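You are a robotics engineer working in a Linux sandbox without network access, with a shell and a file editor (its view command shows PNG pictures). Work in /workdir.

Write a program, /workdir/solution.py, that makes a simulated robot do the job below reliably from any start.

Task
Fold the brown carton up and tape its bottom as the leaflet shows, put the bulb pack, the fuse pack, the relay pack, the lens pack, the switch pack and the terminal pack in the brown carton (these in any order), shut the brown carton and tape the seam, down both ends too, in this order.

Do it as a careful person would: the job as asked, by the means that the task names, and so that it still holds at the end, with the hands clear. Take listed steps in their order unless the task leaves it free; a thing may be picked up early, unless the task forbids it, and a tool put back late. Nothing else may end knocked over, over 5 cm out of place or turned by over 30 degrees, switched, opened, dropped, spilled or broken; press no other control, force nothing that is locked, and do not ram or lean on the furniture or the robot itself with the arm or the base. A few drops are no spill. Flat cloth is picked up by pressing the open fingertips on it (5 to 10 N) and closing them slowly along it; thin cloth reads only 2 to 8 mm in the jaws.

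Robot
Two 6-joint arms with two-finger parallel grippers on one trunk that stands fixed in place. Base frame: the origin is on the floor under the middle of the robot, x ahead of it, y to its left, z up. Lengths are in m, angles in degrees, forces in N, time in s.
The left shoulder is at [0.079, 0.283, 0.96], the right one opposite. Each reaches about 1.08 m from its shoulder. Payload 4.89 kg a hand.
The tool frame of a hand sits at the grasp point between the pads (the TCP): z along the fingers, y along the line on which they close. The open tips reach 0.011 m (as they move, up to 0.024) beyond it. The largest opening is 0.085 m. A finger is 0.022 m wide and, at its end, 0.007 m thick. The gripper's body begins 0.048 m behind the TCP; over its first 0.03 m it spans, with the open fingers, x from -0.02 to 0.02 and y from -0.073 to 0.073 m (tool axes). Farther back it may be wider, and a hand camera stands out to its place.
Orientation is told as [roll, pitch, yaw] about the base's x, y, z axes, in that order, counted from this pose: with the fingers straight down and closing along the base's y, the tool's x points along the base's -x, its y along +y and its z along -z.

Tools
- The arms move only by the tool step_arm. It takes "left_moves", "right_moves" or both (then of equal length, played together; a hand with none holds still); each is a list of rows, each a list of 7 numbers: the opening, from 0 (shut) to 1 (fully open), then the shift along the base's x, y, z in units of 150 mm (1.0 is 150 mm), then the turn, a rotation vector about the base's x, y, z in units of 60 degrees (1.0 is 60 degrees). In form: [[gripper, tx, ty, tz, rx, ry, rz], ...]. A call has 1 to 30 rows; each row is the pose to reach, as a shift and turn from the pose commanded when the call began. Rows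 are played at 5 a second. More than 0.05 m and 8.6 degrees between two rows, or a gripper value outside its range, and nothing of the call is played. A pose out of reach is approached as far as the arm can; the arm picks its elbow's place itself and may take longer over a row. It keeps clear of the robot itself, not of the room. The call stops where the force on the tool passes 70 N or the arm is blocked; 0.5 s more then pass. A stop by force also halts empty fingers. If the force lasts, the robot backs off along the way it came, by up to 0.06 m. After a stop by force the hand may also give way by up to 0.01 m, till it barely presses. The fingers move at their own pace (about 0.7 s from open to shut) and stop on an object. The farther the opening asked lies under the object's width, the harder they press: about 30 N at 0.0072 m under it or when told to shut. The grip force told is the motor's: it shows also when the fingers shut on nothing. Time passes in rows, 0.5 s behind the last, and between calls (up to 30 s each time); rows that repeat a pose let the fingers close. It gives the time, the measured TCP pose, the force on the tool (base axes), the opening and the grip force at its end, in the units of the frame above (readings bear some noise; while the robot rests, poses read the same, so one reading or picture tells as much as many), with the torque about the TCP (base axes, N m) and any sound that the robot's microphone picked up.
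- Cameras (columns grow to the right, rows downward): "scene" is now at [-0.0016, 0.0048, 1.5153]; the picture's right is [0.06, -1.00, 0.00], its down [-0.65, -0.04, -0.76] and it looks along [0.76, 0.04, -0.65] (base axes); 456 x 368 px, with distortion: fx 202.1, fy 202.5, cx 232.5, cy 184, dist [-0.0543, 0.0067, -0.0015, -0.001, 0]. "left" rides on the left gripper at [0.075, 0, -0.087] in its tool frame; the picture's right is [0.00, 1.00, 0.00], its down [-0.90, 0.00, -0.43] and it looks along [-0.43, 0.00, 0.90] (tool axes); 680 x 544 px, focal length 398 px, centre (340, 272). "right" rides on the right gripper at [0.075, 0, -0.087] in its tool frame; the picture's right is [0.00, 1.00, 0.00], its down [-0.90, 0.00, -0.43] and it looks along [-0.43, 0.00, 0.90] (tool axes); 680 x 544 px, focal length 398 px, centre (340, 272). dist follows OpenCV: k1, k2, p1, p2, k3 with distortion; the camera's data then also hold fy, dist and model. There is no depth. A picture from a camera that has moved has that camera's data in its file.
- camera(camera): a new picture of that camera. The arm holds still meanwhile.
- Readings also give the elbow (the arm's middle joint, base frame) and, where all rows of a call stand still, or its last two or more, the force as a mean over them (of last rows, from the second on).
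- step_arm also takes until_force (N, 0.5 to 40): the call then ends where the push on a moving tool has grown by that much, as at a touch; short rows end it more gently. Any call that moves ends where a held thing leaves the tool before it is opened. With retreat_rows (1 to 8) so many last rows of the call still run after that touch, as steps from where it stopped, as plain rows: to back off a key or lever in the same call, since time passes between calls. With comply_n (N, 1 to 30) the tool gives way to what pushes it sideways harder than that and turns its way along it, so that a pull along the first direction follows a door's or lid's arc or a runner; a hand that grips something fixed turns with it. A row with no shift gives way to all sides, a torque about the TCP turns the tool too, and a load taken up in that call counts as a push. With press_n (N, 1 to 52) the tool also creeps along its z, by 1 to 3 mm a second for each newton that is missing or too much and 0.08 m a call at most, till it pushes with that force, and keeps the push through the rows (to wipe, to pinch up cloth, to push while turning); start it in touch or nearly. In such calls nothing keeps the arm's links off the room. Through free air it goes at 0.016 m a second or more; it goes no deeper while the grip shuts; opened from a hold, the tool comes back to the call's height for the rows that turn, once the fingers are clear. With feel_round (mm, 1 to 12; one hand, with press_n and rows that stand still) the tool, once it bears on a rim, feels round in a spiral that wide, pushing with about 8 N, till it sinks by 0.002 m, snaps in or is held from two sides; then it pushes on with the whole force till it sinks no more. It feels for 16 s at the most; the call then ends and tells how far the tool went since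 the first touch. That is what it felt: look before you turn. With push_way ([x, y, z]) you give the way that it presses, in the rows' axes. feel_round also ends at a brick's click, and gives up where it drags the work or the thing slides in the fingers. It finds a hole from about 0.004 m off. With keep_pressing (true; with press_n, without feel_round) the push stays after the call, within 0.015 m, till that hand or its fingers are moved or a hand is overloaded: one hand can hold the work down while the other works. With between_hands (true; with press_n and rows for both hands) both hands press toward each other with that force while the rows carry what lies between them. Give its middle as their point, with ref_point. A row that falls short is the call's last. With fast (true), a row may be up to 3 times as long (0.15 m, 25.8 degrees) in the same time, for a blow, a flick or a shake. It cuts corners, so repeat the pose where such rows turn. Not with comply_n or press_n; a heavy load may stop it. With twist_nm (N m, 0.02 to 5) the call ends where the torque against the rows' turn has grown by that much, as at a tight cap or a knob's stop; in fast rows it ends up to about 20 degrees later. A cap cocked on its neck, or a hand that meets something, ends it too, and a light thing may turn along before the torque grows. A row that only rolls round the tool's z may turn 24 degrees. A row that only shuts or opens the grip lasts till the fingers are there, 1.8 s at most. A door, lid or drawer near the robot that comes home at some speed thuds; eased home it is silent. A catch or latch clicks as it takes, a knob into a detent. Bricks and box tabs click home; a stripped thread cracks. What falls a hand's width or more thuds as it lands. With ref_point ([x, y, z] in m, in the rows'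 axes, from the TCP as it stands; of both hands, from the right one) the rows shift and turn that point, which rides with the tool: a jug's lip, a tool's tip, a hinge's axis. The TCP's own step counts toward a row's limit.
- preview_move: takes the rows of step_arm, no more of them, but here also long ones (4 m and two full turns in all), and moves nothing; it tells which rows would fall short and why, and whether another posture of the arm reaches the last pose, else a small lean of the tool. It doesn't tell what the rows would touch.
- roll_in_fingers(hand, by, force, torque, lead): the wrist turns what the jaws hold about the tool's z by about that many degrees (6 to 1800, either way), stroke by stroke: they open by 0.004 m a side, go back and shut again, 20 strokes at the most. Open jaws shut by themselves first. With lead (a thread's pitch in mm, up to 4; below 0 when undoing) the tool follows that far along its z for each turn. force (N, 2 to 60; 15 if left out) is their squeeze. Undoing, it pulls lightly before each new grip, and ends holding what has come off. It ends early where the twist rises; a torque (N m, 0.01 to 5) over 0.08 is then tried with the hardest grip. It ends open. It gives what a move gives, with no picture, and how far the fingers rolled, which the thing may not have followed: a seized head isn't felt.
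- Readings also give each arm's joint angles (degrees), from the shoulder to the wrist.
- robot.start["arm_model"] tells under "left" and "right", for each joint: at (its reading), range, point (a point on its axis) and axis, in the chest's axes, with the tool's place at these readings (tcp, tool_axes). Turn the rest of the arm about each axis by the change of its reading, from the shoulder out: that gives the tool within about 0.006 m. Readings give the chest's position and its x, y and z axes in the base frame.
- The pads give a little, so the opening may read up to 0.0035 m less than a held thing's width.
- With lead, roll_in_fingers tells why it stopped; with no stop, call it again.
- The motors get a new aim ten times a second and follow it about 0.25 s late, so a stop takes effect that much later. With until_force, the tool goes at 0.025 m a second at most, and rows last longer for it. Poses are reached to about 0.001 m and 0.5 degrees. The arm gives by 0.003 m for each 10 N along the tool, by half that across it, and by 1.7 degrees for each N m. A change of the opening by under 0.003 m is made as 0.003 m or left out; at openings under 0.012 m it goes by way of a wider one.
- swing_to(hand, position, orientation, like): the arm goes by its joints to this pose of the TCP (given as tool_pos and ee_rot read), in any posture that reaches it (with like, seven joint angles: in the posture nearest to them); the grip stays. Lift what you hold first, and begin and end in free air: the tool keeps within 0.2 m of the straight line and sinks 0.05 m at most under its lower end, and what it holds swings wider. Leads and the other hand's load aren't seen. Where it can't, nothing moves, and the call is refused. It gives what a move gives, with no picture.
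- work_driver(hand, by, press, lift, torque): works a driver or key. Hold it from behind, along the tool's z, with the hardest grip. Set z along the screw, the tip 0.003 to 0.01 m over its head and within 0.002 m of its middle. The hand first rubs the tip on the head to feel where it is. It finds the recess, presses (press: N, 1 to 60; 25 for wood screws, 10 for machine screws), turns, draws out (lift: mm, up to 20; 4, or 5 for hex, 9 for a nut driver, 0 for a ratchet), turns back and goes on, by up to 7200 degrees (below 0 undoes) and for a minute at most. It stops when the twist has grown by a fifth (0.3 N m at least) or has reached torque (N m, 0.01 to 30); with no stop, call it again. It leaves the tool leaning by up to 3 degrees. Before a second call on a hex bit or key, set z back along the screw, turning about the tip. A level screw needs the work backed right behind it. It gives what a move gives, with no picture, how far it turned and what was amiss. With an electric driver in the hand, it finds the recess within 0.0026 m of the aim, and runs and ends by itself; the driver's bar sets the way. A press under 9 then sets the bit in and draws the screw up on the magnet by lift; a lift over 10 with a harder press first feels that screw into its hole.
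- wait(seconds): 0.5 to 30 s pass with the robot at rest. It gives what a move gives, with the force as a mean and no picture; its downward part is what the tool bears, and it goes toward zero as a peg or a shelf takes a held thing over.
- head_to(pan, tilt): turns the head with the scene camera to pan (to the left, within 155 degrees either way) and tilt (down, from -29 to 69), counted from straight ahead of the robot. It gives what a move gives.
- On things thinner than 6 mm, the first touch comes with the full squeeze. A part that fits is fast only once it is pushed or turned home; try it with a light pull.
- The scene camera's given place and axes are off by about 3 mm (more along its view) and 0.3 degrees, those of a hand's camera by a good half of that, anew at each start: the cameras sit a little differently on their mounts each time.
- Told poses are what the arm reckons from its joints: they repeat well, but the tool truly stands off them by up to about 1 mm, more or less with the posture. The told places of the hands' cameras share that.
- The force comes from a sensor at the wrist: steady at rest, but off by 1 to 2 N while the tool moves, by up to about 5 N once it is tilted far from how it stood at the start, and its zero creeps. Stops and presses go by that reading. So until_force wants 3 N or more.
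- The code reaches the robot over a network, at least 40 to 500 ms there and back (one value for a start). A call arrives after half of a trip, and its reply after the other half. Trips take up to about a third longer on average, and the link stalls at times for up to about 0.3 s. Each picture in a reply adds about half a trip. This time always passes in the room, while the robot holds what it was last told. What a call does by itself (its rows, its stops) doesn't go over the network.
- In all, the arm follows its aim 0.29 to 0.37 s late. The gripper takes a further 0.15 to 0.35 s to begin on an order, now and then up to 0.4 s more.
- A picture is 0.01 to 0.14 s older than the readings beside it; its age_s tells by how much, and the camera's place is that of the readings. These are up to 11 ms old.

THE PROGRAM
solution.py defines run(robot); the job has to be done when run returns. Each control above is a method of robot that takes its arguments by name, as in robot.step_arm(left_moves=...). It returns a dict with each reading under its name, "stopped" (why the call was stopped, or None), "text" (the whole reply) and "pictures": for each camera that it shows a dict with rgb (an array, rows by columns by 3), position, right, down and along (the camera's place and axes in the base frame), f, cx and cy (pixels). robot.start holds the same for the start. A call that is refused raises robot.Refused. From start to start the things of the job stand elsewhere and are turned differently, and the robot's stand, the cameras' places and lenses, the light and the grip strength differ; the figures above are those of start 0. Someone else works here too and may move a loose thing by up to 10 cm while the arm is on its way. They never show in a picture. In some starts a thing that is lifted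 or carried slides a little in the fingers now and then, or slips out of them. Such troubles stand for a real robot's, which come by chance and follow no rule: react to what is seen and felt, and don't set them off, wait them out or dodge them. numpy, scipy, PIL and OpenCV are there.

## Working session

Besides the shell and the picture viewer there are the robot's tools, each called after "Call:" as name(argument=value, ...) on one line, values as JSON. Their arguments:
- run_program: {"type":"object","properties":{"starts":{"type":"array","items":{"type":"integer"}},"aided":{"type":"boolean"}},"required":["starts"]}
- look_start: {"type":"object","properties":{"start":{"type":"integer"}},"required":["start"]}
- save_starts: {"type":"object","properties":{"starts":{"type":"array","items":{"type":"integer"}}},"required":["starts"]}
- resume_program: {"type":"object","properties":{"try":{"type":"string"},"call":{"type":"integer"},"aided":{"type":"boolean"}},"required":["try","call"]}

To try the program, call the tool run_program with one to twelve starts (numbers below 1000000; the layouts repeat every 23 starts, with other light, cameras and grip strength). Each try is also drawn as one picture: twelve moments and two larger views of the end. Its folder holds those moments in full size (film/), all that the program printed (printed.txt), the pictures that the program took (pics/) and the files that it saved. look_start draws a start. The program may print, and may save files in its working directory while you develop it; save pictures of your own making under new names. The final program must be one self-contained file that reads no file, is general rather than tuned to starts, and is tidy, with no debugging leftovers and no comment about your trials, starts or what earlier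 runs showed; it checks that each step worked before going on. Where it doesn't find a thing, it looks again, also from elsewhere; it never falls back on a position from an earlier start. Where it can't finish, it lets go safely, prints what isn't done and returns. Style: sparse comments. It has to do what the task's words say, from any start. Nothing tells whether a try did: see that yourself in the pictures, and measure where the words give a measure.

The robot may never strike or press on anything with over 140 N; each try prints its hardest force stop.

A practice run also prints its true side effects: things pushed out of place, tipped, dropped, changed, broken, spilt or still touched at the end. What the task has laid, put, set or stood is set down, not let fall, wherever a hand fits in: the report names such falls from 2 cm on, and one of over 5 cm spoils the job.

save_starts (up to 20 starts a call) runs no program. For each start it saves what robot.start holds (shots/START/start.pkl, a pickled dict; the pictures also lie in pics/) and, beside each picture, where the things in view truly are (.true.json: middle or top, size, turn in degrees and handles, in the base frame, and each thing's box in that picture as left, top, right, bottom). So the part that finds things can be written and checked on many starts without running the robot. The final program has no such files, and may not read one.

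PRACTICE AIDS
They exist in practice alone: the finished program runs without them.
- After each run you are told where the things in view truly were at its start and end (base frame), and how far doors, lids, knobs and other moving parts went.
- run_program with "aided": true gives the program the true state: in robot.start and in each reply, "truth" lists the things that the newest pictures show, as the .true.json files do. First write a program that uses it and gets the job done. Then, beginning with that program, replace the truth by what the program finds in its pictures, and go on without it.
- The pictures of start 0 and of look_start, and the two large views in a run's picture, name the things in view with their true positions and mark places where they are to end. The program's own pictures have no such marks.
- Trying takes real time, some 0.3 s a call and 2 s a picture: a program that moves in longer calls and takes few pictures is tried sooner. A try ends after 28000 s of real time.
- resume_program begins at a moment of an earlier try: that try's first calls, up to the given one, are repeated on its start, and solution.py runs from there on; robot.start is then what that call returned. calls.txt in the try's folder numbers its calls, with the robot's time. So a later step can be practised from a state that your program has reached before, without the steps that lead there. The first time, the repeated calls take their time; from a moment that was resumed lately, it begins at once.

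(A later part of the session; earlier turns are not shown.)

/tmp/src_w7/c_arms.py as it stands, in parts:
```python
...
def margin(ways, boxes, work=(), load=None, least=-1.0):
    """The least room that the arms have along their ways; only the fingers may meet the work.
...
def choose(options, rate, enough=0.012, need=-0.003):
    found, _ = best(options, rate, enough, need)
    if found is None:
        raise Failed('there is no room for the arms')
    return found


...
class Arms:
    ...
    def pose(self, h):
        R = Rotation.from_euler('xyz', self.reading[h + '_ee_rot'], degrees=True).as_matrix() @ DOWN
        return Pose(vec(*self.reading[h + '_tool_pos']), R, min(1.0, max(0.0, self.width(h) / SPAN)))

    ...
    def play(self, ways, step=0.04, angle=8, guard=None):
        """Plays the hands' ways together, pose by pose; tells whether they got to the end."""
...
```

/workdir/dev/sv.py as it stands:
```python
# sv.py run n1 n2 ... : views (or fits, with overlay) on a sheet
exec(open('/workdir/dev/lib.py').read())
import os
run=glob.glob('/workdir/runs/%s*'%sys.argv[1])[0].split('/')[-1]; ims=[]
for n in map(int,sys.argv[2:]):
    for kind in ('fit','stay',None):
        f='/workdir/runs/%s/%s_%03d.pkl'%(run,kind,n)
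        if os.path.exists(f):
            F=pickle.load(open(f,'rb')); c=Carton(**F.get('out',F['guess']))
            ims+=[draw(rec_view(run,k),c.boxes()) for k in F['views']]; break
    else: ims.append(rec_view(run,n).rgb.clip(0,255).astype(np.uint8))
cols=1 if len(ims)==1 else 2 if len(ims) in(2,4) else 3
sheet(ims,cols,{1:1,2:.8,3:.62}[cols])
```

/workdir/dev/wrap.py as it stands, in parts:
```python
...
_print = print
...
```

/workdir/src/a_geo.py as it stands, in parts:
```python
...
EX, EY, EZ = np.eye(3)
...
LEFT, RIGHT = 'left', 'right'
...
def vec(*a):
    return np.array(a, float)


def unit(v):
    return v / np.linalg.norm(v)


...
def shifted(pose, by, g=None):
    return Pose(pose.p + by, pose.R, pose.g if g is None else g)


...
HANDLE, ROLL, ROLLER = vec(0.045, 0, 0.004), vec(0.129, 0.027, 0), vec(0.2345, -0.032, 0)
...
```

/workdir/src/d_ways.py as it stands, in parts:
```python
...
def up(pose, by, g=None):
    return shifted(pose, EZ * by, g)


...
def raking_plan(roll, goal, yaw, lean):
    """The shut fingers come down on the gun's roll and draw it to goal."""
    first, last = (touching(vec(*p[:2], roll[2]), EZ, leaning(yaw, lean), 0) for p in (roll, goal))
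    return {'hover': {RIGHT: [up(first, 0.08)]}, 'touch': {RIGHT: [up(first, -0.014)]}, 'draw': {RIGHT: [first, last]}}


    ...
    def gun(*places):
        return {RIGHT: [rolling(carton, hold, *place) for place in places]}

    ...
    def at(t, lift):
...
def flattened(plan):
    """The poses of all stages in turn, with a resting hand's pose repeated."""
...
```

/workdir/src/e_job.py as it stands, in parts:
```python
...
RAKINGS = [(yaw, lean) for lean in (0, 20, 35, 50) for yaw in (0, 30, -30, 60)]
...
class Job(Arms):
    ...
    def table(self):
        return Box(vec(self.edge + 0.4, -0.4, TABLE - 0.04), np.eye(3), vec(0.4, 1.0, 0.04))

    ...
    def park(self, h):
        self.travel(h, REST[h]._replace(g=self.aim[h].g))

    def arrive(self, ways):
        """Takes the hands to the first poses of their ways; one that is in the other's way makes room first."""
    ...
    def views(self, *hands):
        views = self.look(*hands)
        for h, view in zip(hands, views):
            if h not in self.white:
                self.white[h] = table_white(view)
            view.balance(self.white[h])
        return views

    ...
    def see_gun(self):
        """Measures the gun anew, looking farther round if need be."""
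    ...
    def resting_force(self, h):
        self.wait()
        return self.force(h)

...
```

```bash
cd /workdir && cat src/b_see.py; cat dev/wrap.py; cat dev/e34.py
```

```text
# ---------------------------------------------------------------- seeing

CORNERS = np.array(list(itertools.product((-1, 1), repeat=3)), float)
EDGES = np.array([(i, j) for i in range(8) for j in range(i) if np.abs(CORNERS[i] - CORNERS[j]).sum() == 2])
MAP_STEP, MAP_X, MAP_Y = 0.002, (0.4, 1.25), (-0.95, 0.6)
MAP = np.stack(np.meshgrid(np.arange(*MAP_X, MAP_STEP), np.arange(*MAP_Y, MAP_STEP), indexing='ij'), axis=-1)


def tints(rgb):
    """Lightness, warmth and greenness of white-balanced colours."""
    r, g, b = np.moveaxis(rgb, -1, 0)
    total = r + g + b + 0.08
    return np.stack([total / 3, (r - b) / total, (g - (r + b) / 2) / total], axis=-1).astype(np.float32)


class View:
    """A hand camera's picture with the pixels that the robot hides marked."""

    def __init__(self, picture, balls):
        self.eye = vec(*picture['position'])
        self.R = np.column_stack([picture['right'], picture['down'], picture['along']])
        self.f, self.centre = picture['f'], vec(picture['cx'], picture['cy'])
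        self.rgb = cv2.GaussianBlur(np.asarray(picture['rgb'], np.float32), (0, 0), 0.7)
        self.tint = None
        self.open = np.zeros(self.rgb.shape[:2], np.uint8)
        self.open[2:-2, 2:-2] = 1
        ring = np.array([heading(a) for a in range(0, 360, 30)])
        for *p, r in balls:
            ray = vec(*p) - self.eye
            if ray @ self.R[:, 2] > r:
                rim = self.project(p + ring @ frame(ray, self.R[:, 0]).T * (r * 1.15 + 0.002))
                cv2.fillConvexPoly(self.open, np.clip(rim, -3000, 3000).astype(np.int32), 0)

    def balance(self, white):
        self.tint = tints(self.rgb / white)

    def project(self, points):
        d = (points - self.eye) @ self.R
        return self.centre + self.f * d[..., :2] / np.maximum(d[..., 2:], 0.005)

    def on_plane(self, pixels, z):
        rays = np.concatenate([(pixels - self.centre) / self.f, np.ones_like(pixels[..., :1])], axis=-1) @ self.R.T
        return self.eye + rays * (z - self.eye[2]) / np.minimum(rays[..., 2:], -1e-3)

    def sample(self, image, pixels):
        pixels = pixels.astype(np.float32)
        return cv2.remap(image, pixels[..., 0], pixels[..., 1], cv2.INTER_LINEAR)

    def outline(self, boxes):
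        mask = np.zeros_like(self.open)
        for box in boxes:
            corners = np.clip(self.project(box.c + (CORNERS * box.half) @ box.R.T), -5000, 5000)
            cv2.fillConvexPoly(mask, cv2.convexHull(np.rint(corners * 16).astype(np.int32)), 1, shift=4)
        return mask

    def from_above(self, image, z, hidden=()):
        """The image laid on the level z of the map, and where it is valid."""
        pixels = self.project(np.dstack([MAP, np.full(MAP.shape[:2], z)]))
        return self.sample(image, pixels), self.sample(self.open & (1 - self.outline(hidden)), pixels) > 0


def blocked(eye, points, boxes):
    hit = np.zeros(len(points), bool)
    rays = eye - points
    rays /= np.linalg.norm(rays, axis=1, keepdims=True)
    for box in boxes:
        start, way = (points + rays * 0.0015 - box.c) @ box.R, rays @ box.R + 1e-9
        a, b = (-box.half - start) / way, (box.half - start) / way
        hit |= np.maximum(np.minimum(a, b).max(axis=1), 0) < np.maximum(a, b).min(axis=1)
    return hit


def edge_points(boxes, spacing):
    """Points along the boxes' longer edges, with their directions."""
    points, ways = [], []
    for box in boxes:
        corners = box.c + (CORNERS * box.half) @ box.R.T
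        for a, b in corners[EDGES]:
            length = math.dist(a, b)
            count = int(length / spacing + 0.501) if length > 0.015 else 0
            points += [a + (b - a) * (i + 0.5) / count for i in range(count)]
            ways += [(b - a) / length] * count
    return np.array(points), np.array(ways)


def contrast_profiles(view, boxes, points, ways, reach, hidden, edge):
    """For each visible edge point: its normal in the picture and how well each shift along that fits."""
    pixels = view.project(points)
    normals = (view.project(points + ways * 0.001) - pixels)[:, ::-1] * (1, -1)
    normals /= np.linalg.norm(normals, axis=1, keepdims=True) + 1e-9
    seen = (view.sample(view.open, pixels[None])[0] > 0) & ~blocked(view.eye, points, list(boxes) + list(hidden))
    pixels, normals = pixels[seen], normals[seen]
    if not seen.any():
        return seen, normals, np.zeros((0, 2 * reach + 1)), np.zeros(0, bool)
    filled = view.sample(view.outline(boxes), np.stack([pixels + normals * 2.2, pixels - normals * 2.2]))
    normals[filled[0] > filled[1]] *= -1
    rim = filled[0] != filled[1]
    line = pixels[:, None] + normals[:, None] * np.arange(-reach - 2, reach + 3)[:, None]
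    tint, valid = view.sample(view.tint, line), view.sample(view.open, line) > 0
    tint[..., 0] = 0.25 * np.log(tint[..., 0] + 0.12)
    change = (tint[:, :-4] + tint[:, 1:-3] - tint[:, 3:-1] - tint[:, 4:]) / 2
    if edge is None:
        # an outline has a plain ground outside it, unlike print
        sharp = np.linalg.norm(change * (1.4, 1, 2), axis=2)
        beyond = np.pad(sharp, ((0, 0), (0, 9)))
        clutter = np.max([beyond[:, k:k + sharp.shape[1]] for k in (5, 7, 9)], axis=0)
        score = np.where(rim[:, None], np.tanh(sharp / 0.06) * (1 - 0.7 * np.tanh(clutter / (sharp + 0.05))), 0.3 * np.tanh(sharp / 0.06))
    else:
        score = np.tanh(np.linalg.norm(change, axis=2) / 0.12)
        # card is warmer than the table, but not than the floor in front of it
        rim &= view.on_plane(pixels + normals * 4, TABLE)[:, 0] > edge + 0.003
        score = np.where(rim[:, None], np.tanh(np.maximum(change[..., 1], 0) / 0.06), 0.3 * score)
    return seen, normals, score * (valid[:, :-4] & valid[:, 4:]), rim


def fit(views, thing, spans, rounds=4, hidden=(), edge=None, spacing=0.012):
    """Shifts the named fields of thing, within spans, till its edges meet those in the pictures.

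    Returns the thing and the mean fit of its outline, from 0 to 1."""
    names, span = list(spans), vec(*spans.values())
    draws = np.random.default_rng(0).uniform(-1, 1, (min(4000, 40 ** len(span)), len(span)))
    draws[0] = 0
    quality = 0.0
    for _ in range(rounds):
        boxes = thing.boxes()
        points, ways = edge_points(boxes, spacing)
        moved = [edge_points(replace(thing, **{n: getattr(thing, n) + s * 0.01}).boxes(), spacing)[0] for n, s in zip(names, span)]
        total, rims = np.zeros(len(draws)), []
        for view in views:
            slopes = np.stack([view.project(m) - view.project(points) for m in moved], axis=2) * 100
            inside = view.sample(view.open, view.project(points)[None])[0] > 0
            if not inside.any():
                continue
            reach = int(np.clip(np.percentile(np.linalg.norm(slopes[inside], axis=1).sum(axis=1), 90), 8, 120))
            seen, normals, score, rim = contrast_profiles(view, boxes, points, ways, reach, hidden, edge)
            if seen.any():
                shifts = draws @ np.einsum('ni,nij->jn', normals, slopes[seen])
                smooth = gaussian_filter1d(score, max(0.8, reach / 14), axis=1, mode='constant')
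                at = np.clip(shifts + reach, 0, 2 * reach - 0.001)
                rows, low = np.arange(len(score)), at.astype(int)
                total += (smooth[rows, low] * (1 + low - at) + smooth[rows, low + 1] * (at - low)).sum(axis=1)
                rims.append((score[rim], low[:, rim]))
        best = int(total.argmax())
        thing = replace(thing, **{n: float(getattr(thing, n) + d) for n, d in zip(names, draws[best] * span)})
        slack = np.arange(-2, 4)[:, None]
        found = [s[np.arange(len(s)), np.clip(low[best] + slack, 0, s.shape[1] - 1)].max(axis=0) for s, low in rims]
        quality = float(sum(v.sum() for v in found) / (sum(len(v) for v in found) + 3))
        span = span / 2.5
    return thing, quality


def quality_of(found):
    return found[1]


def fit_carton(views, guess, edge, far, free=()):
    """The carton within far of the guess, with the angles named in free fitted as well."""
    place = dict(x=far, y=far, yaw=far * 400)
    carton, _ = fit(views, guess, {**place, 'corner': 14} if 'corner' in free else place, 3, edge=edge)
    for name in FLAPS:
        if name in free:
            carton, _ = fit(views, carton, {name: 22}, 2, edge=edge)
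    return fit(views, carton, dict(x=0.003, y=0.003, yaw=1.5, **dict.fromkeys(free, 3)), 3, edge=edge)


def search_carton(views, guess, edge, free):
    """The carton up to about 0.12 m and 30 degrees from the guess."""
    ring = [replace(guess, x=guess.x + r * cos(a), y=guess.y + r * sin(a), yaw=guess.yaw + d)
            for r, step in ((0.0, 360), (0.045, 60), (0.09, 30)) for a in range(0, 360, step) for d in (-14, 14)]
    rough = sorted((fit(views, g, dict(x=0.03, y=0.03, yaw=16), 2, edge=edge, spacing=0.03) for g in ring), key=quality_of)
    return max((fit_carton(views, carton, edge, 0.015, free) for carton, _ in rough[-3:]), key=quality_of)


def outline_fit(views, carton, edge):
    return fit(views, carton, dict(x=0.004, y=0.004, yaw=1), 2, edge=edge)[1]


def largest(mask, opening=3):
    mask = cv2.morphologyEx(mask.astype(np.uint8), cv2.MORPH_OPEN, np.ones((opening, opening), np.uint8))
    count, labels, stats, _ = cv2.connectedComponentsWithStats(mask)
    return [labels == i for i in 1 + np.argsort(-stats[1:, cv2.CC_STAT_AREA])[:min(6, count - 1)]]


def rectangle(mask):
    """Middle, long side's heading, length and width of the rectangle round a patch of the map."""
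    middle, (a, b), angle = cv2.minAreaRect(MAP[mask].astype(np.float32))
    return vec(*middle, 0), wrap(angle if a > b else angle + 90, 180), max(a, b), min(a, b)


def table_white(view):
    rgb, valid = view.from_above(view.rgb, TABLE)
    rgb = rgb[valid & (MAP[..., 0] > 0.7) & (MAP[..., 0] < 1.0) & (MAP[..., 1] < 0.15)]
    tint = tints(rgb / 128)
    grey = (np.abs(tint[:, 1] - 0.02) < 0.1) & (np.abs(tint[:, 2]) < 0.05) & (tint[:, 0] > 0.4)
    if grey.sum() < 500:
        raise Failed('the table was not seen')
    return np.median(rgb[grey], axis=0)


def top_map(views, z, hidden=()):
    """The tints of the views laid on the level z; each place from the camera that is nearest above it."""
    out, nearest = np.full((*MAP.shape[:2], 3), np.nan, np.float32), np.full(MAP.shape[:2], 9.0)
    for view in views:
        tint, valid = view.from_above(view.tint, z, hidden)
        distance = np.linalg.norm(MAP - view.eye[:2], axis=2)
        valid &= distance < nearest
        out[valid], nearest[valid] = tint[valid], distance[valid]
    return np.moveaxis(out, -1, 0)


def find_table(views):
    """The front edge's x and the top's left end."""
    light, warm, green = top_map(views, TABLE)
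    patches = largest((np.abs(warm) < 0.06) & (np.abs(green) < 0.035) & (light > 0.45), 5)
    if not patches or patches[0].sum() < 20000:
        return None
    grey = patches[0]
    fronts = MAP[grey.argmax(axis=0), 0, 0][grey.sum(axis=0) > 30]
    ends = MAP[0, grey.shape[1] - 1 - grey[:, ::-1].argmax(axis=1), 1][grey.sum(axis=1) > 30]
    return float(np.percentile(fronts, 35)), float(np.percentile(ends, 60))


def find_tray(views, top):
    light, warm, green = top_map(views, TABLE + 0.008)
    for patch in largest(top & (green > 0.06) & (warm > -0.1) & (warm < 0.12)):
        middle, yaw, length, width = rectangle(patch)
        if abs(length - 0.26) < 0.035 and abs(width - 0.19) < 0.035:
            return Box(middle + EZ * (TABLE + 0.006), turn(EZ, yaw), vec(0.13, 0.095, 0.006))


def find_flat_carton(views, top, edge):
    light, warm, green = top_map(views, TABLE + 0.008)
    card = top & (warm > 0.11) & (warm < 0.32) & (np.abs(green) < 0.04)
    for patch in largest(cv2.morphologyEx(card.astype(np.uint8), cv2.MORPH_CLOSE, np.ones((3, 3))), 11):
        middle, yaw, length, width = rectangle(patch)
        if 0.3 < length < 0.42 and 0.17 < width < 0.3:
            guess = Carton(*middle[:2], wrap(yaw + 90, 180) - 90, 'flat')
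            carton, quality = fit(views, guess, dict(x=0.04, y=0.04, yaw=8), edge=edge)
            if quality > 0.6:
                return carton


def fit_gun(views, guess, far):
    handle, quality = fit(views, Handle(**vars(guess)), dict(x=far, y=far, yaw=far * 500), 4, guess.boxes()[1:], spacing=0.006)
    return Gun(**vars(handle)), quality


def find_gun(views, top):
    """The gun from its long red handle, with the roll beyond one end; upside down, a plate covers most of the roll."""
    found = [(None, 0.72)]
    for view, side in itertools.product(views, (1, -1)):
        light, warm, green = top_map([view], TABLE + 0.034 + 0.006 * side)
        for patch in largest(top & (warm > 0.12) & (green < -0.075)):
            middle, yaw, length, width = rectangle(patch)
            cut_off = np.isnan(light[cv2.dilate(patch.astype(np.uint8), np.ones((5, 5))) > 0]).any()
            for way in (yaw, yaw + 180) if 0.06 < length < 0.16 and 0.015 < width < 0.065 and not cut_off else ():
                gun = Gun(*(middle + heading(way) * (0.064 - length / 2))[:2], wrap(way), side)
                roll, rim, plate = (np.linalg.norm(MAP - gun.at(ROLL + EY * y)[:2], axis=2) < r for y, r in ((0, 0.045), (0.04, 0.025), (-0.02, 0.025)))
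                if side > 0:
                    likely = length > 0.1 and (warm[roll] > 0.08).mean() > 0.75 and (green[roll] < -0.035).mean() > 0.25
                else:
                    likely = (warm[rim] > 0.22).mean() > 0.2 and (warm[plate] < 0.2).mean() > 0.4
                if likely:
                    found.append(fit_gun(views, gun, 0.02))
    return max(found, key=quality_of)[0]


def find_roll(view, region, hidden):
    light, warm, green = top_map([view], TABLE + 0.06, hidden)
    for patch in largest(region & (warm > 0.3) & (light > 0.2), 13):
        middle, _, length, _ = rectangle(patch)
        if 0.06 < length < 0.17:
            return Gun(middle[0] - ROLL[0], middle[1], 0, 0)


PACK_TINTS = {
    'bulb': lambda light, warm, green: (warm > 0.25) & (green > 0.05),
    'fuse': lambda light, warm, green: (warm > 0.25) & (green < -0.13),
    'relay': lambda light, warm, green: warm < -0.16,
    'lens': lambda light, warm, green: (warm > 0.33) & (green > -0.13) & (green < 0.05),
    'switch': lambda light, warm, green: (light < 0.45) & (np.abs(green) < 0.035) & (warm > -0.11) & (warm < 0.11 + 0.1 * (light < 0.2)),
    'terminal': lambda light, warm, green: (light > 0.25) & (np.abs(green) < 0.04) & (warm > -0.13) & (warm < 0.17),
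}
LIGHTER_PRINT = {'switch': 1, 'terminal': -1}


def bears_label(view, name, pack, hidden):
    """Whether the top face shows the pack's colour, with print on it."""
    box, = pack.boxes()
    points = box.c + np.array(list(itertools.product(*[np.linspace(-0.8, 0.8, 32)] * 2, [1]))) * box.half @ box.R.T
    pixels = view.project(points).reshape(32, 32, 2)
    seen = (view.sample(view.open, pixels) > 0) & ~blocked(view.eye, points, hidden).reshape(32, 32)
    tint = view.sample(view.tint, pixels)
    light = np.log(tint[..., 0] + 0.03)
    printed = np.hypot(*np.gradient(light)) > 0.08
    return (seen.mean() > 0.25 and PACK_TINTS[name](*tint[seen].T).mean() > 0.3 and printed[seen].mean() > 0.25
            and (light - median_filter(light, 13))[seen].mean() * LIGHTER_PRINT.get(name, 0) >= 0)


def fit_pack(view, name, guess, yaws, hidden):
    """The pack within about 0.015 m of the guess and how well it fits."""
    found = (None, 0.0)
    for (dx, dy), yaw in itertools.product(((0, 0), (0.01, 0), (-0.01, 0), (0, 0.01), (0, -0.01)), yaws):
        pack = replace(guess, x=guess.x + dx, y=guess.y + dy, yaw=guess.yaw + yaw)
        pack, _ = fit([view], pack, dict(x=0.009, y=0.009, yaw=20), 2, hidden, spacing=0.005)
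        pack, quality = fit([view], pack, dict(x=0.003, y=0.003, yaw=5), 2, hidden, spacing=0.005)
        if quality > found[1] and bears_label(view, name, pack, hidden):
            found = (pack, quality)
        if found[1] > 0.87:
            break
    return found


def find_pack(view, name, region, floor_at, hidden):
    """A pack by its colour and print; it may stand on any of its sides."""
    tint = top_map([view], TABLE + 0.04, hidden)
    printed = np.hypot(*np.gradient(np.log(tint[0] + 0.1))) > 0.12
    share = np.prod([np.minimum(cv2.blur((mask & region).astype(np.float32), (19, 19)), most)
                     for mask, most in ((PACK_TINTS[name](*tint), 0.7), (printed, 0.4))], axis=0)
    places = []
    while len(places) < 5 and share.max() > 0.02:
        places.append(MAP[np.unravel_index(share.argmax(), share.shape)])
        share[np.linalg.norm(MAP - places[-1], axis=2) < 0.02] = 0
    found = (None, 0.68)
    for order, handicap in (((0, 1, 2), 0.0), ((0, 2, 1), 0.06), ((1, 2, 0), 0.06)):
        for x, y in places:
            if found[1] < 0.8:
                guess = Pack(x, y, 0, floor_at(x, y), tuple(PACK[i] for i in order))
                pack, quality = fit_pack(view, name, guess, (0, 45, 90, 135), hidden)
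                found = max(found, (pack, quality - handicap), key=quality_of)
    return found[0]


def find_roller(view, empty, hand, hold):
    """The hold with the roller where its tape has come into the picture; the jaws fix the plane that it lies in."""
    ahead, _, across = (hand.R @ hold.R).T
    a, b = np.meshgrid(np.arange(-0.05, 0.04, 0.001), np.arange(-0.08, 0.08, 0.001), indexing='ij')
    pixels = view.project(hand.p + hand.R @ hold.roller + a[..., None] * ahead + b[..., None] * across)
    tint = view.sample(view.tint, pixels)
    new = np.linalg.norm(tint - empty.sample(empty.tint, pixels), axis=2) > 0.07
    tape = (new & (tint[..., 1] > 0.2) & (np.abs(tint[..., 2]) < 0.09) & (view.sample(view.open, pixels) > 0)).astype(np.float32)
    pattern = np.full((26, 58), -1.0, np.float32)
    pattern[:18, 5:53] = 1
    score = cv2.matchTemplate(tape, pattern, cv2.TM_CCORR) / (pattern > 0).sum()
    i, j = np.unravel_index(score.argmax(), score.shape)
    if score[i, j] < 0.6:
        return None
    roller = hold.roller + hold.R @ vec(a[i + 18, 0] - ROLLER_RADIUS - 0.001, 0, b[0, j + 29] - 0.0005)
    return gun_hold(90 - math.degrees(math.atan2(-roller[0], roller[2])) - 1.2)._replace(roller=roller)


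def tape_share(views, carton, k):
    """How much of the seam (k is 0) or of the top of an end wall (k is 1 or -1) is under tape."""
    if k:
        line, normal = [carton.on_lid(k * (LONG / 2 + CARD), 0, -z) for z in np.linspace(0.01, 0.032, 8)], k * carton.e
    else:
        line, normal = [carton.on_lid(s, 0, 0) for s in np.linspace(-0.095, 0.095, 20)], EZ
    points = np.array(line)[:, None] + vec(-0.052, -0.008, 0.008, 0.052)[:, None] * carton.f
    view = max(views, key=lambda view: unit(view.eye - line[4]) @ normal)
    warm = view.sample(view.tint, view.project(points))[..., 1]
    return float((warm[:, 1:3].min(axis=1) > warm[:, ::3].min(axis=1) + 0.04).mean())


# ======================================================= development harness
import pickle, os, time, traceback
np.set_printoptions(suppress=True, precision=4, linewidth=200)


_print = print


def print(*a):
    with open('log.txt', 'a') as f:
        _print(*a, file=f)


class Counter:
    pics = []
    def __init__(self, robot, n):
        self.r, self.n, self.start, self.Refused, self.truth = robot, n, robot.start, robot.Refused, {}

    def __getattr__(self, name):
        def call(**kw):
            self.n += 1
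            out = getattr(self.r, name)(**kw)
            if name == 'camera':
                self.pics = self.pics[-1:] + [dict(out['pictures'][kw['camera']])]
                self.truth.update({t['name']: t for t in out.get('truth') or []})
            elif name == 'step_arm':
                self.truth = {}
            odd = [l for l in out['text'].split('\n') if re.search('stopped|out of reach|leant|thud|touch', l)]
            if odd: print('   #%d' % self.n, ' | '.join(odd)[:260])
            return out
        return call


def fmt(c):
    if c is None: return 'None'
    if isinstance(c, Carton):
        return '%s(%.4f %.4f %.1f c%.0f n%.0f f%.0f r%.0f l%.0f)' % (c.stance[:3], c.x, c.y, c.yaw, c.corner, c.near, c.far, c.right, c.left)
    return '(%.4f %.4f %.1f)' % (c.x, c.y, c.yaw)


def truth_line(T, c):
    H = {''.join(w[0] for w in n.replace('brown carton ', '').split()): t for n, t in T.items() if 'now' in t and 'carton' in n}
    b, s = T.get('brown carton'), ''
    if b:
        if c.stance == 'flat': m = vec(*b['centre']) + c.e * 0.075
        elif c.stance == 'side': m = vec(*b['centre'])
        else:
            k = 1 if (vec(*b['centre']) - c.middle) @ c.f < 0 else -1
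            cor = H['lw']['now'] if 'lw' in H else 90
            yaw = c.yaw + wrap(b['yaw'] - c.yaw, 180)
            m = vec(*b['centre']) + k * (heading(yaw + cor) * 0.075 + heading(yaw + 90) * 0.0018)
        W = [T.get('brown carton %s wall' % k) for k in ('left', 'right')]
        if all(W) and c.stance != 'flat': m = (vec(*W[0]['centre']) + vec(*W[1]['centre'])) / 2
        s = 'err e%.1f f%.1f yaw%.1f' % ((c.middle - m) @ c.e * 1000, (c.middle - m) @ c.f * 1000, wrap(c.yaw - b['yaw'], 180))
    return s + ' ' + ' '.join('%s=%.0f' % (k, t['now']) for k, t in sorted(H.items()) if k[-1] == 'f' or k == 'lw')


def pack_error(T, name, p):
    t = T.get(name + ' pack')
    return 'err %.1f %.1f z%.1f yaw%.0f' % (*(p.middle - vec(*t['centre'])) * 1000, wrap(p.yaw - t['yaw'], 180)) if t else ''


_fit_carton = fit_carton
LAST = {}


def fit_carton(views, guess, edge, far, free=()):
    out = _fit_carton(views, guess, edge, far, free)
    job = LAST['job']
    print('   #%d see %s q%.2f %s' % (job.robot.n, fmt(out[0]), out[1], truth_line(job.robot.truth, out[0])))
    dump('fit', dict(views=[v.rec for v in views], guess=vars(guess), edge=edge, far=far, free=free, out=vars(out[0]), truth=job.robot.truth))
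    return out


_outline_fit = outline_fit


def outline_fit(views, carton, edge):
    q = _outline_fit(views, carton, edge)
    print('   #%d stays q%.2f' % (LAST['job'].robot.n, q))
    dump('stay', dict(views=[v.rec for v in views], guess=vars(carton), edge=edge, truth=LAST['job'].robot.truth))
    return q


def dump(kind, data):
    pickle.dump(data, open('%s_%03d.pkl' % (kind, LAST['job'].robot.n), 'wb'))


def freeze(v):
    if isinstance(v, (Carton, Pack, Gun)): return ('@', type(v).__name__, vars(v))
    if isinstance(v, (Pose, Box, Hold)): return ('@', type(v).__name__, v._asdict())
    if isinstance(v, dict): return {k: freeze(x) for k, x in v.items()}
    return v


def thaw(v):
    if isinstance(v, tuple) and len(v) == 3 and isinstance(v[0], str) and v[0] == '@': return globals()[v[1]](**v[2])
    if isinstance(v, dict): return {k: thaw(x) for k, x in v.items()}
    return v


class Dev(Job):
    def views(self, *hands):
        views = super().views(*hands)
        for i, (h, v) in enumerate(zip(hands, views)):
            v.rec = dict(pic=self.robot.pics[-len(hands) + i], n=self.robot.n - len(hands) + 1 + i, h=h, white=self.white[h], balls=np.vstack([self.balls(k, False) for k in SIDE]),
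                         pose={k: self.pose(k)._asdict() for k in SIDE}, truth=self.robot.truth)
            pickle.dump(v.rec, open('view_%03d.pkl' % v.rec['n'], 'wb')); v.rec = v.rec['n']
        return views

    def mark(self, name):
        print('== #%d t%.0f %s %s' % (self.robot.n, self.reading['clock'], name, fmt(self.carton)), time.strftime('%H:%M'))
        dump('state', {k: freeze(v) for k, v in vars(self).items() if k not in ('robot', 'reading')})

    def report(self, e):
        line = '!! #%d %s %s' % (self.robot.n, repr(e)[:110], [f.name + ':%d' % f.lineno for f in traceback.extract_tb(e.__traceback__) if f.name != 'method'][1:])
        print(line); _print(line)

    def work(self):
        undone, why = super().work()
        if undone: raise Failed(undone[0])

    def peek(self, h=RIGHT, tag=''):
        self.views(h)
        print('   #%d peek %s' % (self.robot.n, tag), truth_line(self.robot.truth, self.carton), ' '.join('%s F%s w%.4f' % (h[0], self.reading[h + '_force'], self.width(h)) for h in SIDE))

    def show(self, tag=''):
        print('   #%d %s' % (self.robot.n, tag), ' '.join('%s F%s w%.4f' % (h[0], self.reading[h + '_force'], self.width(h)) for h in SIDE))


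def traced(name):
    def method(self, *a, **k):
        self.mark(name)
        return getattr(Job, name)(self, *a, **k)
    setattr(Dev, name, method)


for _n in TRACE:
    traced(_n)


def run(robot):
    n = int(re.search(r'state_(\d+)', RESUME).group(1)) if RESUME else 0
    job = LAST['job'] = Dev(Counter(robot, n))
    if RESUME:
        vars(job).update(thaw(pickle.load(open(RESUME, 'rb'))))
    try:
        script(job)
        _print('OK')
    except Exception as e:
        job.show('failed')
        _print('FAILED #%d' % job.robot.n, repr(e)[:160], [f.name + ':%d' % f.lineno for f in traceback.extract_tb(e.__traceback__) if f.name != 'method'][2:])
    job.mark('end')
def script(job):
    job.fold_up(); job.fold_short_flaps(); job.fold_long_flaps()
    seed = int(abs(job.carton.y) * 1e5) % 3
    for i in range(3):
        k = ((20, 17, 19), (19, 20, 15), (20, 18, 20))[seed][i]
        try:
            job.take_gun()
            way = job.low_way(job.aim[RIGHT]) + taping_plan(job.carton, job.hold, 50)['behind'][RIGHT]
            job.move(RIGHT, *way[:k + 1], step=0.03)
            job.grip(right=0.4); job.wait(); job.check_loads()
        except Slipped:
            _print('drop', k, end=' ')
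        job.let_go()
        if i == 0: job.look_again()
        n = job.robot.n
        job.restore_gun()
        _print('back after', job.robot.n - n, end='; ')
```

```bash
cd /workdir && tail -45 runs/051_start17/log.txt | cut -c1-190; echo ------; tail -14 runs/051_start8/log.txt | cut -c1-190; echo -----; tail -30 runs/051_start1/log.txt | cut -c1-190
```

```text
   slide 1 None [0.138 0.138]
   slide 0.7 None [0.138 0.138]
   slide 0.4 None [0.138 0.138]
== #143 t360 rake_gun inv(0.7639 -0.1543 -45.1 c90 n90 f90 r52 l52) 01:52
   rake [ 1.0611 -0.3668  0.778 ] [ 0.796  -0.5243  0.778 ]
   #145 stopped in row 10 (right hand): the force on the tool changed by as much as was asked; the commanded pose now lies on the row's line, as far along as the tool got
   #152 gun None 0.1 None
   #155 gun None 0.1 None
   #158 gun ('(1.1486 -0.4653 122.3)', 1) 0.08 (0.8990 -0.3810 0.0)
   slide 1 None [0.135 0.135]
   slide 0.7 None [0.135 0.135]
   slide 0.4 None [0.135 0.135]
== #158 t393 rake_gun inv(0.7639 -0.1543 -45.1 c90 n90 f90 r52 l52) 01:52
   rake [ 1.0568 -0.3707  0.778 ] [ 0.796  -0.5243  0.778 ]
   #160 stopped in row 10 (right hand): the force on the tool changed by as much as was asked; the commanded pose now lies on the row's line, as far along as the tool got
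   #167 gun None 0.1 None
   #170 gun None 0.11 None
   #173 gun ('(1.1477 -0.4667 121.8)', 1) 0.08 (0.8980 -0.3820 0.0)
   slide 1 None [0.136 0.136]
   slide 0.7 None [0.136 0.136]
   slide 0.4 None [0.136 0.136]
== #173 t425 rake_gun inv(0.7639 -0.1543 -45.1 c90 n90 f90 r52 l52) 01:53
   rake [ 1.0568 -0.3713  0.778 ] [ 0.796  -0.5243  0.778 ]
   #175 stopped in row 10 (right hand): the force on the tool changed by as much as was asked; the commanded pose now lies on the row's line, as far along as the tool got
   #182 gun None 0.09 None
   #185 gun ('(1.1484 -0.4699 121.8)', 1) 0.1 None
   slide 1 None [0.139 0.139]
   slide 0.7 None [0.139 0.139]
   slide 0.4 None [0.139 0.139]
== #185 t453 rake_gun inv(0.7639 -0.1543 -45.1 c90 n90 f90 r52 l52) 01:53
   rake [ 1.0575 -0.3745  0.778 ] [ 0.796  -0.5243  0.778 ]
   #187 stopped in row 10 (right hand): the force on the tool changed by as much as was asked; the commanded pose now lies on the row's line, as far along as the tool got
   #194 gun ('(1.0299 -0.5294 124.4)', 1) 0.1 None
   slide 1 None [0.095 0.095]
   slide 0.7 None [0.095 0.095]
   slide 0.4 None [0.095 0.095]
== #194 t479 rake_gun inv(0.7639 -0.1543 -45.1 c90 n90 f90 r52 l52) 01:53
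   rake [ 0.9346 -0.4383  0.778 ] [ 0.796  -0.5243  0.778 ]
   #196 stopped in row 10 (right hand): the force on the tool changed by as much as was asked; the commanded pose now lies on the row's line, as far along as the tool got
   #202 gun ('(0.8954 -0.6175 125.2)', 1) 0.91 None
   slide 1 (0, 0) [0.099 0.099]
== #202 t498 handle_gun inv(0.7639 -0.1543 -45.1 c90 n90 f90 r52 l52) 01:54
   #212 gun ('(0.7920 -0.6209 10.3)', 1) 0.91 None
   #212 failed l F[0.2, 0.2, -0.2] w0.0851 r F[0.3, 0.4, 0.2] w0.0851
== #212 t529 end inv(0.7639 -0.1543 -45.1 c90 n90 f90 r52 l52) 01:54
------
   #83 see inv(0.7369 -0.1594 -44.5 c90 n90 f90 r90 l90) q0.89  
== #83 t212 take_gun inv(0.7369 -0.1594 -44.5 c90 n90 f90 r90 l90) 01:49
   #87 gun ('(0.7720 -0.5275 16.5)', 1) 0.88 None
   #98 heard: thud
== #98 t255 let_go inv(0.7369 -0.1594 -44.5 c90 n90 f90 r90 l90) 01:50
   #105 see inv(0.7204 -0.1515 -43.1 c90 n90 f90 r52 l52) q0.71  
   #105 see inv(0.7208 -0.1521 -42.7 c90 n90 f90 r90 l90) q0.58  
== #105 t273 restore_gun inv(0.7204 -0.1515 -43.1 c90 n90 f90 r52 l52) 01:51
   #109 gun None 0.19 None
   #112 gun None 0.19 None
   #115 gun None 0.18 None
   #118 gun None 0.2 None
   #118 failed l F[0.4, -0.1, -0.1] w0.0833 r F[0.0, 0.2, -1.1] w0.0851
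== #118 t300 end inv(0.7204 -0.1515 -43.1 c90 n90 f90 r52 l52) 01:51
-----
   #179 stopped in row 10 (right hand): the force on the tool changed by as much as was asked; the commanded pose now lies on the row's line, as far along as the tool got
   #186 gun None 0.07 None
   #189 gun None 0.08 None
   #192 gun ('(1.0823 -0.5575 112.2)', 1) 0.06 (0.8500 -0.4690 0.0)
   slide 1 None [0.223 0.215]
   slide 0.7 None [0.223 0.215]
   slide 0.4 None [0.223 0.215]
== #192 t486 rake_gun inv(0.6690 -0.1617 -47.7 c90 n90 f90 r52 l52) 01:54
   rake [ 1.0084 -0.4483  0.778 ] [ 0.7    -0.5317  0.778 ]
   #194 stopped in row 10 (right hand): the force on the tool changed by as much as was asked; the commanded pose now lies on the row's line, as far along as the tool got
   #201 gun None 0.07 None
   #204 gun None 0.08 None
   #207 gun ('(1.0818 -0.5576 112.4)', 1) 0.05 (0.8490 -0.4700 0.0)
   slide 1 None [0.222 0.215]
   slide 0.7 None [0.222 0.215]
   slide 0.4 None [0.222 0.215]
== #207 t522 rake_gun inv(0.6690 -0.1617 -47.7 c90 n90 f90 r52 l52) 01:54
   rake [ 1.0076 -0.4487  0.778 ] [ 0.7    -0.5317  0.778 ]
   #209 stopped in row 10 (right hand): the force on the tool changed by as much as was asked; the commanded pose now lies on the row's line, as far along as the tool got
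   #216 gun None 0.07 None
   #219 gun None 0.07 None
   #222 gun ('(1.0795 -0.5590 112.2)', 1) 0.08 (0.8490 -0.4690 0.0)
   slide 1 None [0.222 0.215]
   slide 0.7 None [0.222 0.215]
   slide 0.4 None [0.222 0.215]
== #222 t559 rake_gun inv(0.6690 -0.1617 -47.7 c90 n90 f90 r52 l52) 01:55
   rake [ 1.0058 -0.4498  0.778 ] [ 0.7    -0.5317  0.778 ]
   #224 stopped in row 10 (right hand): the force on the tool changed by as much as was asked; the commanded pose now lies on the row's line, as far along as the tool got
   #227 failed l F[0.1, -0.2, 0.2] w0.0836 r F[-0.4, -1.6, -2.7] w0.0000
== #227 t577 end inv(0.6690 -0.1617 -47.7 c90 n90 f90 r52 l52) 01:55
```

```bash
cd /workdir && cat dev/build; cat dev/ed.py; cat > dev/e35.py <<'EOF'
def script(job):
    job.park(LEFT); job.see_gun()
    self = job
    roll, boxes = self.gun.at(ROLL + EZ * 0.029), [self.table(), self.tray] + self.carton.boxes()
    goal = vec(self.edge + 0.12, self.carton.y - 0.37, roll[2])
    o = choose(RAKINGS, lambda o, least: margin(flattened(raking_plan(roll, goal, *o)), boxes, least=least))
    _print(o, roll, [t for n, t in job.robot.truth.items() if 'gun' in n or 'tape' in n])
    plan = raking_plan(roll, goal, *o)
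    self.arrive(plan['hover'])
    job.views(RIGHT)
    free = job.resting_force(RIGHT)
    self.play(plan['touch'], step=0.01, guard=6)
    _print(job.pose(RIGHT).p - plan['draw'][RIGHT][0].p, job.resting_force(RIGHT) - free)
    self.play({RIGHT: [up(self.aim[RIGHT], -0.004)]})
    _print(job.pose(RIGHT).p - plan['draw'][RIGHT][0].p, job.resting_force(RIGHT) - free)
    for i in range(7):
        self.play({RIGHT: [shifted(self.aim[RIGHT], unit(goal - roll) * 0.008)]}, step=0.004)
        _print(job.pose(RIGHT).p - plan['draw'][RIGHT][0].p, job.resting_force(RIGHT) - free)
    job.views(RIGHT)
EOF
dev/build dev/e35.py 051_start1/state_105.pkl; ls runs/051_start1/*.pkl | head -0
```

```text
#!/usr/bin/env python3
# build [steps,comma,separated|all] [state file]
import sys,glob
src=''.join(open(f).read() for f in sorted(glob.glob('/workdir/src/[a-z]_*.py')))
if len(sys.argv)>1:
    steps=sys.argv[1]; res=sys.argv[2] if len(sys.argv)>2 else ''
    if res and not res.startswith('/'): res='/workdir/runs/'+res
    src+='\nRESUME=%r\nTRACE=%r\n'%(res,open('/workdir/dev/trace.txt').read().split())
    src+=open('/workdir/dev/wrap.py').read()
    if steps.endswith('.py'): src+='\n'+open(steps).read()
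    else: src+='\ndef script(job):\n'+''.join('    job.%s\n'%(s if '(' in s else s+'()') for s in steps.split(','))
open('/workdir/solution.py','w').write(src); compile(src,'solution.py','exec'); print(len(src.splitlines()),'lines')
def sub(f,*pairs):
    f='/workdir/src/'+{'a':'a_geo','b':'b_see','c':'c_arms','d':'d_ways','e':'e_job','z':'z_run'}.get(f,f)+'.py' if '/' not in f else f
    s=open(f).read()
    for a,b in pairs:
        assert s.count(a)==1,(a,s.count(a))
        s=s.replace(a,b)
    open(f,'w').write(s)
def cut(f,a,b,new):
    f='/workdir/src/'+{'a':'a_geo','b':'b_see','c':'c_arms','d':'d_ways','e':'e_job','z':'z_run'}.get(f,f)+'.py' if '/' not in f else f
    s=open(f).read(); assert s.count(a)==1,(a,s.count(a))
    i=s.index(a); j=s.index(b,i+1) if b else len(s)
    open(f,'w').write(s[:i]+new+s[j:])
2293 lines
```

Call:
resume_program(try="051_start1", call=105, aided=true)

```text
start 1: the program ran to its end; ended at 305 s after 13 calls; force stops 0; side effects: none; picture: runs/052_start1/film.png
truly, at the start (base frame, m): brown carton middle [0.765, -0.181, 0.722], turned -111.0 degrees; bulb pack middle [0.681, 0.128, 0.742], turned -82.0 degrees; brown carton inside top [0.726, -0.166, 0.798], turned -111.0 degrees; fuse pack middle [0.691, 0.042, 0.742], turned -87.0 degrees; relay pack middle [0.761, 0.136, 0.742], turned -83.0 degrees; lens pack middle [0.77, 0.051, 0.742], turned -80.0 degrees; switch pack middle [0.84, 0.145, 0.742], turned -86.0 degrees; terminal pack middle [0.85, 0.06, 0.742], turned -84.0 degrees; brown carton back wall middle [0.712, -0.321, 0.731], turned to 178.0 degrees (shut 90.0, open 0.0); brown carton back bottom flap middle [0.632, -0.291, 0.731], turned to 0.0 degrees (shut 90.0, open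 0.0); brown carton back top flap middle [0.793, -0.352, 0.731], turned to 0.0 degrees (shut 90.0, open 0.0); brown carton front bottom flap middle [0.685, -0.151, 0.722], turned to 0.0 degrees (shut 90.0, open 0.0); brown carton left wall middle [0.776, -0.153, 0.728], turned to 2.0 degrees (shut 90.0, open 0.0); brown carton left bottom flap middle [0.699, -0.124, 0.728], turned to 0.0 degrees (shut 90.0, open 0.0); brown carton front top flap middle [0.846, -0.212, 0.722], turned to 0.0 degrees (shut 90.0, open 0.0); brown carton left top flap middle [0.853, -0.182, 0.728], turned to 0.0 degrees (shut 90.0, open 0.0)
truly, at the end (base frame, m): brown carton middle [0.614, -0.214, 0.844], turned -48.0 degrees; bulb pack middle [0.681, 0.128, 0.742], turned -82.0 degrees; fuse pack middle [0.691, 0.042, 0.742], turned -87.0 degrees; relay pack middle [0.761, 0.136, 0.742], turned -83.0 degrees; lens pack middle [0.77, 0.051, 0.742], turned -80.0 degrees; switch pack middle [0.84, 0.145, 0.742], turned -86.0 degrees; terminal pack middle [0.85, 0.06, 0.742], turned -84.0 degrees
truly, parts that move: brown carton back wall turns from 90 (shut) to 0 (open) degrees: 178 at the start, 45 to 178 on the way, 90.7 at the end; brown carton back bottom flap turns from 90 (shut) to 0 (open) degrees: 0 at the start, -18 to 90.3 on the way, 52.4 at the end; brown carton back top flap turns from 90 (shut) to 0 (open) degrees: 0 at the start, 0 to 4.4 on the way, 1.3 at the end; brown carton front bottom flap turns from 90 (shut) to 0 (open) degrees: 0 at the start, 0 to 90.3 on the way, 52.3 at the end; brown carton left wall turns from 90 (shut) to 0 (open) degrees: 2 at the start, 2 to 135 on the way, 89.3 at the end; brown carton left bottom flap turns from 90 (shut) to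 0 (open) degrees: 0 at the start, 0 to 93.1 on the way, 87.6 at the end; brown carton front top flap turns from 90 (shut) to 0 (open) degrees: 0 at the start, 0 to 4.3 on the way, 1.3 at the end; brown carton left top flap turns from 90 (shut) to 0 (open) degrees: 0 at the start, -0.3 to 0 on the way, -0.3 at the end
FAILED #118 Failed('the tape gun was not found') ['see_gun:1591']
```

```bash
cd /workdir && cat runs/052_start1/log.txt | cut -c1-170; grep -n "#1[01][0-9]" runs/051_start1/log.txt | cut -c1-150; python3 dev/sv.py 052_start1 109 112 115 118
```

```text
   #109 gun None 0.1 None
   #112 gun None 0.09 None
   #115 gun None 0.1 None
   #118 gun None 0.11 None
   #118 failed l F[-0.3, -0.2, 0.2] w0.0836 r F[-0.3, 0.0, -0.5] w0.0853
== #118 t304 end inv(0.6690 -0.1617 -47.7 c90 n90 f90 r52 l52) 03:01
19:   #105 see inv(0.6690 -0.1617 -47.7 c90 n90 f90 r52 l52) q0.89  
20:   #105 see inv(0.6695 -0.1616 -46.9 c90 n90 f90 r90 l90) q0.79  
21:== #105 t279 restore_gun inv(0.6690 -0.1617 -47.7 c90 n90 f90 r52 l52) 01:51
22:   #109 gun None 0.09 None
23:   #112 gun None 0.1 None
24:   #115 gun None 0.09 None
25:   #118 gun None 0.12 None
26:== #118 t306 rake_gun inv(0.6690 -0.1617 -47.7 c90 n90 f90 r52 l52) 01:51
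```

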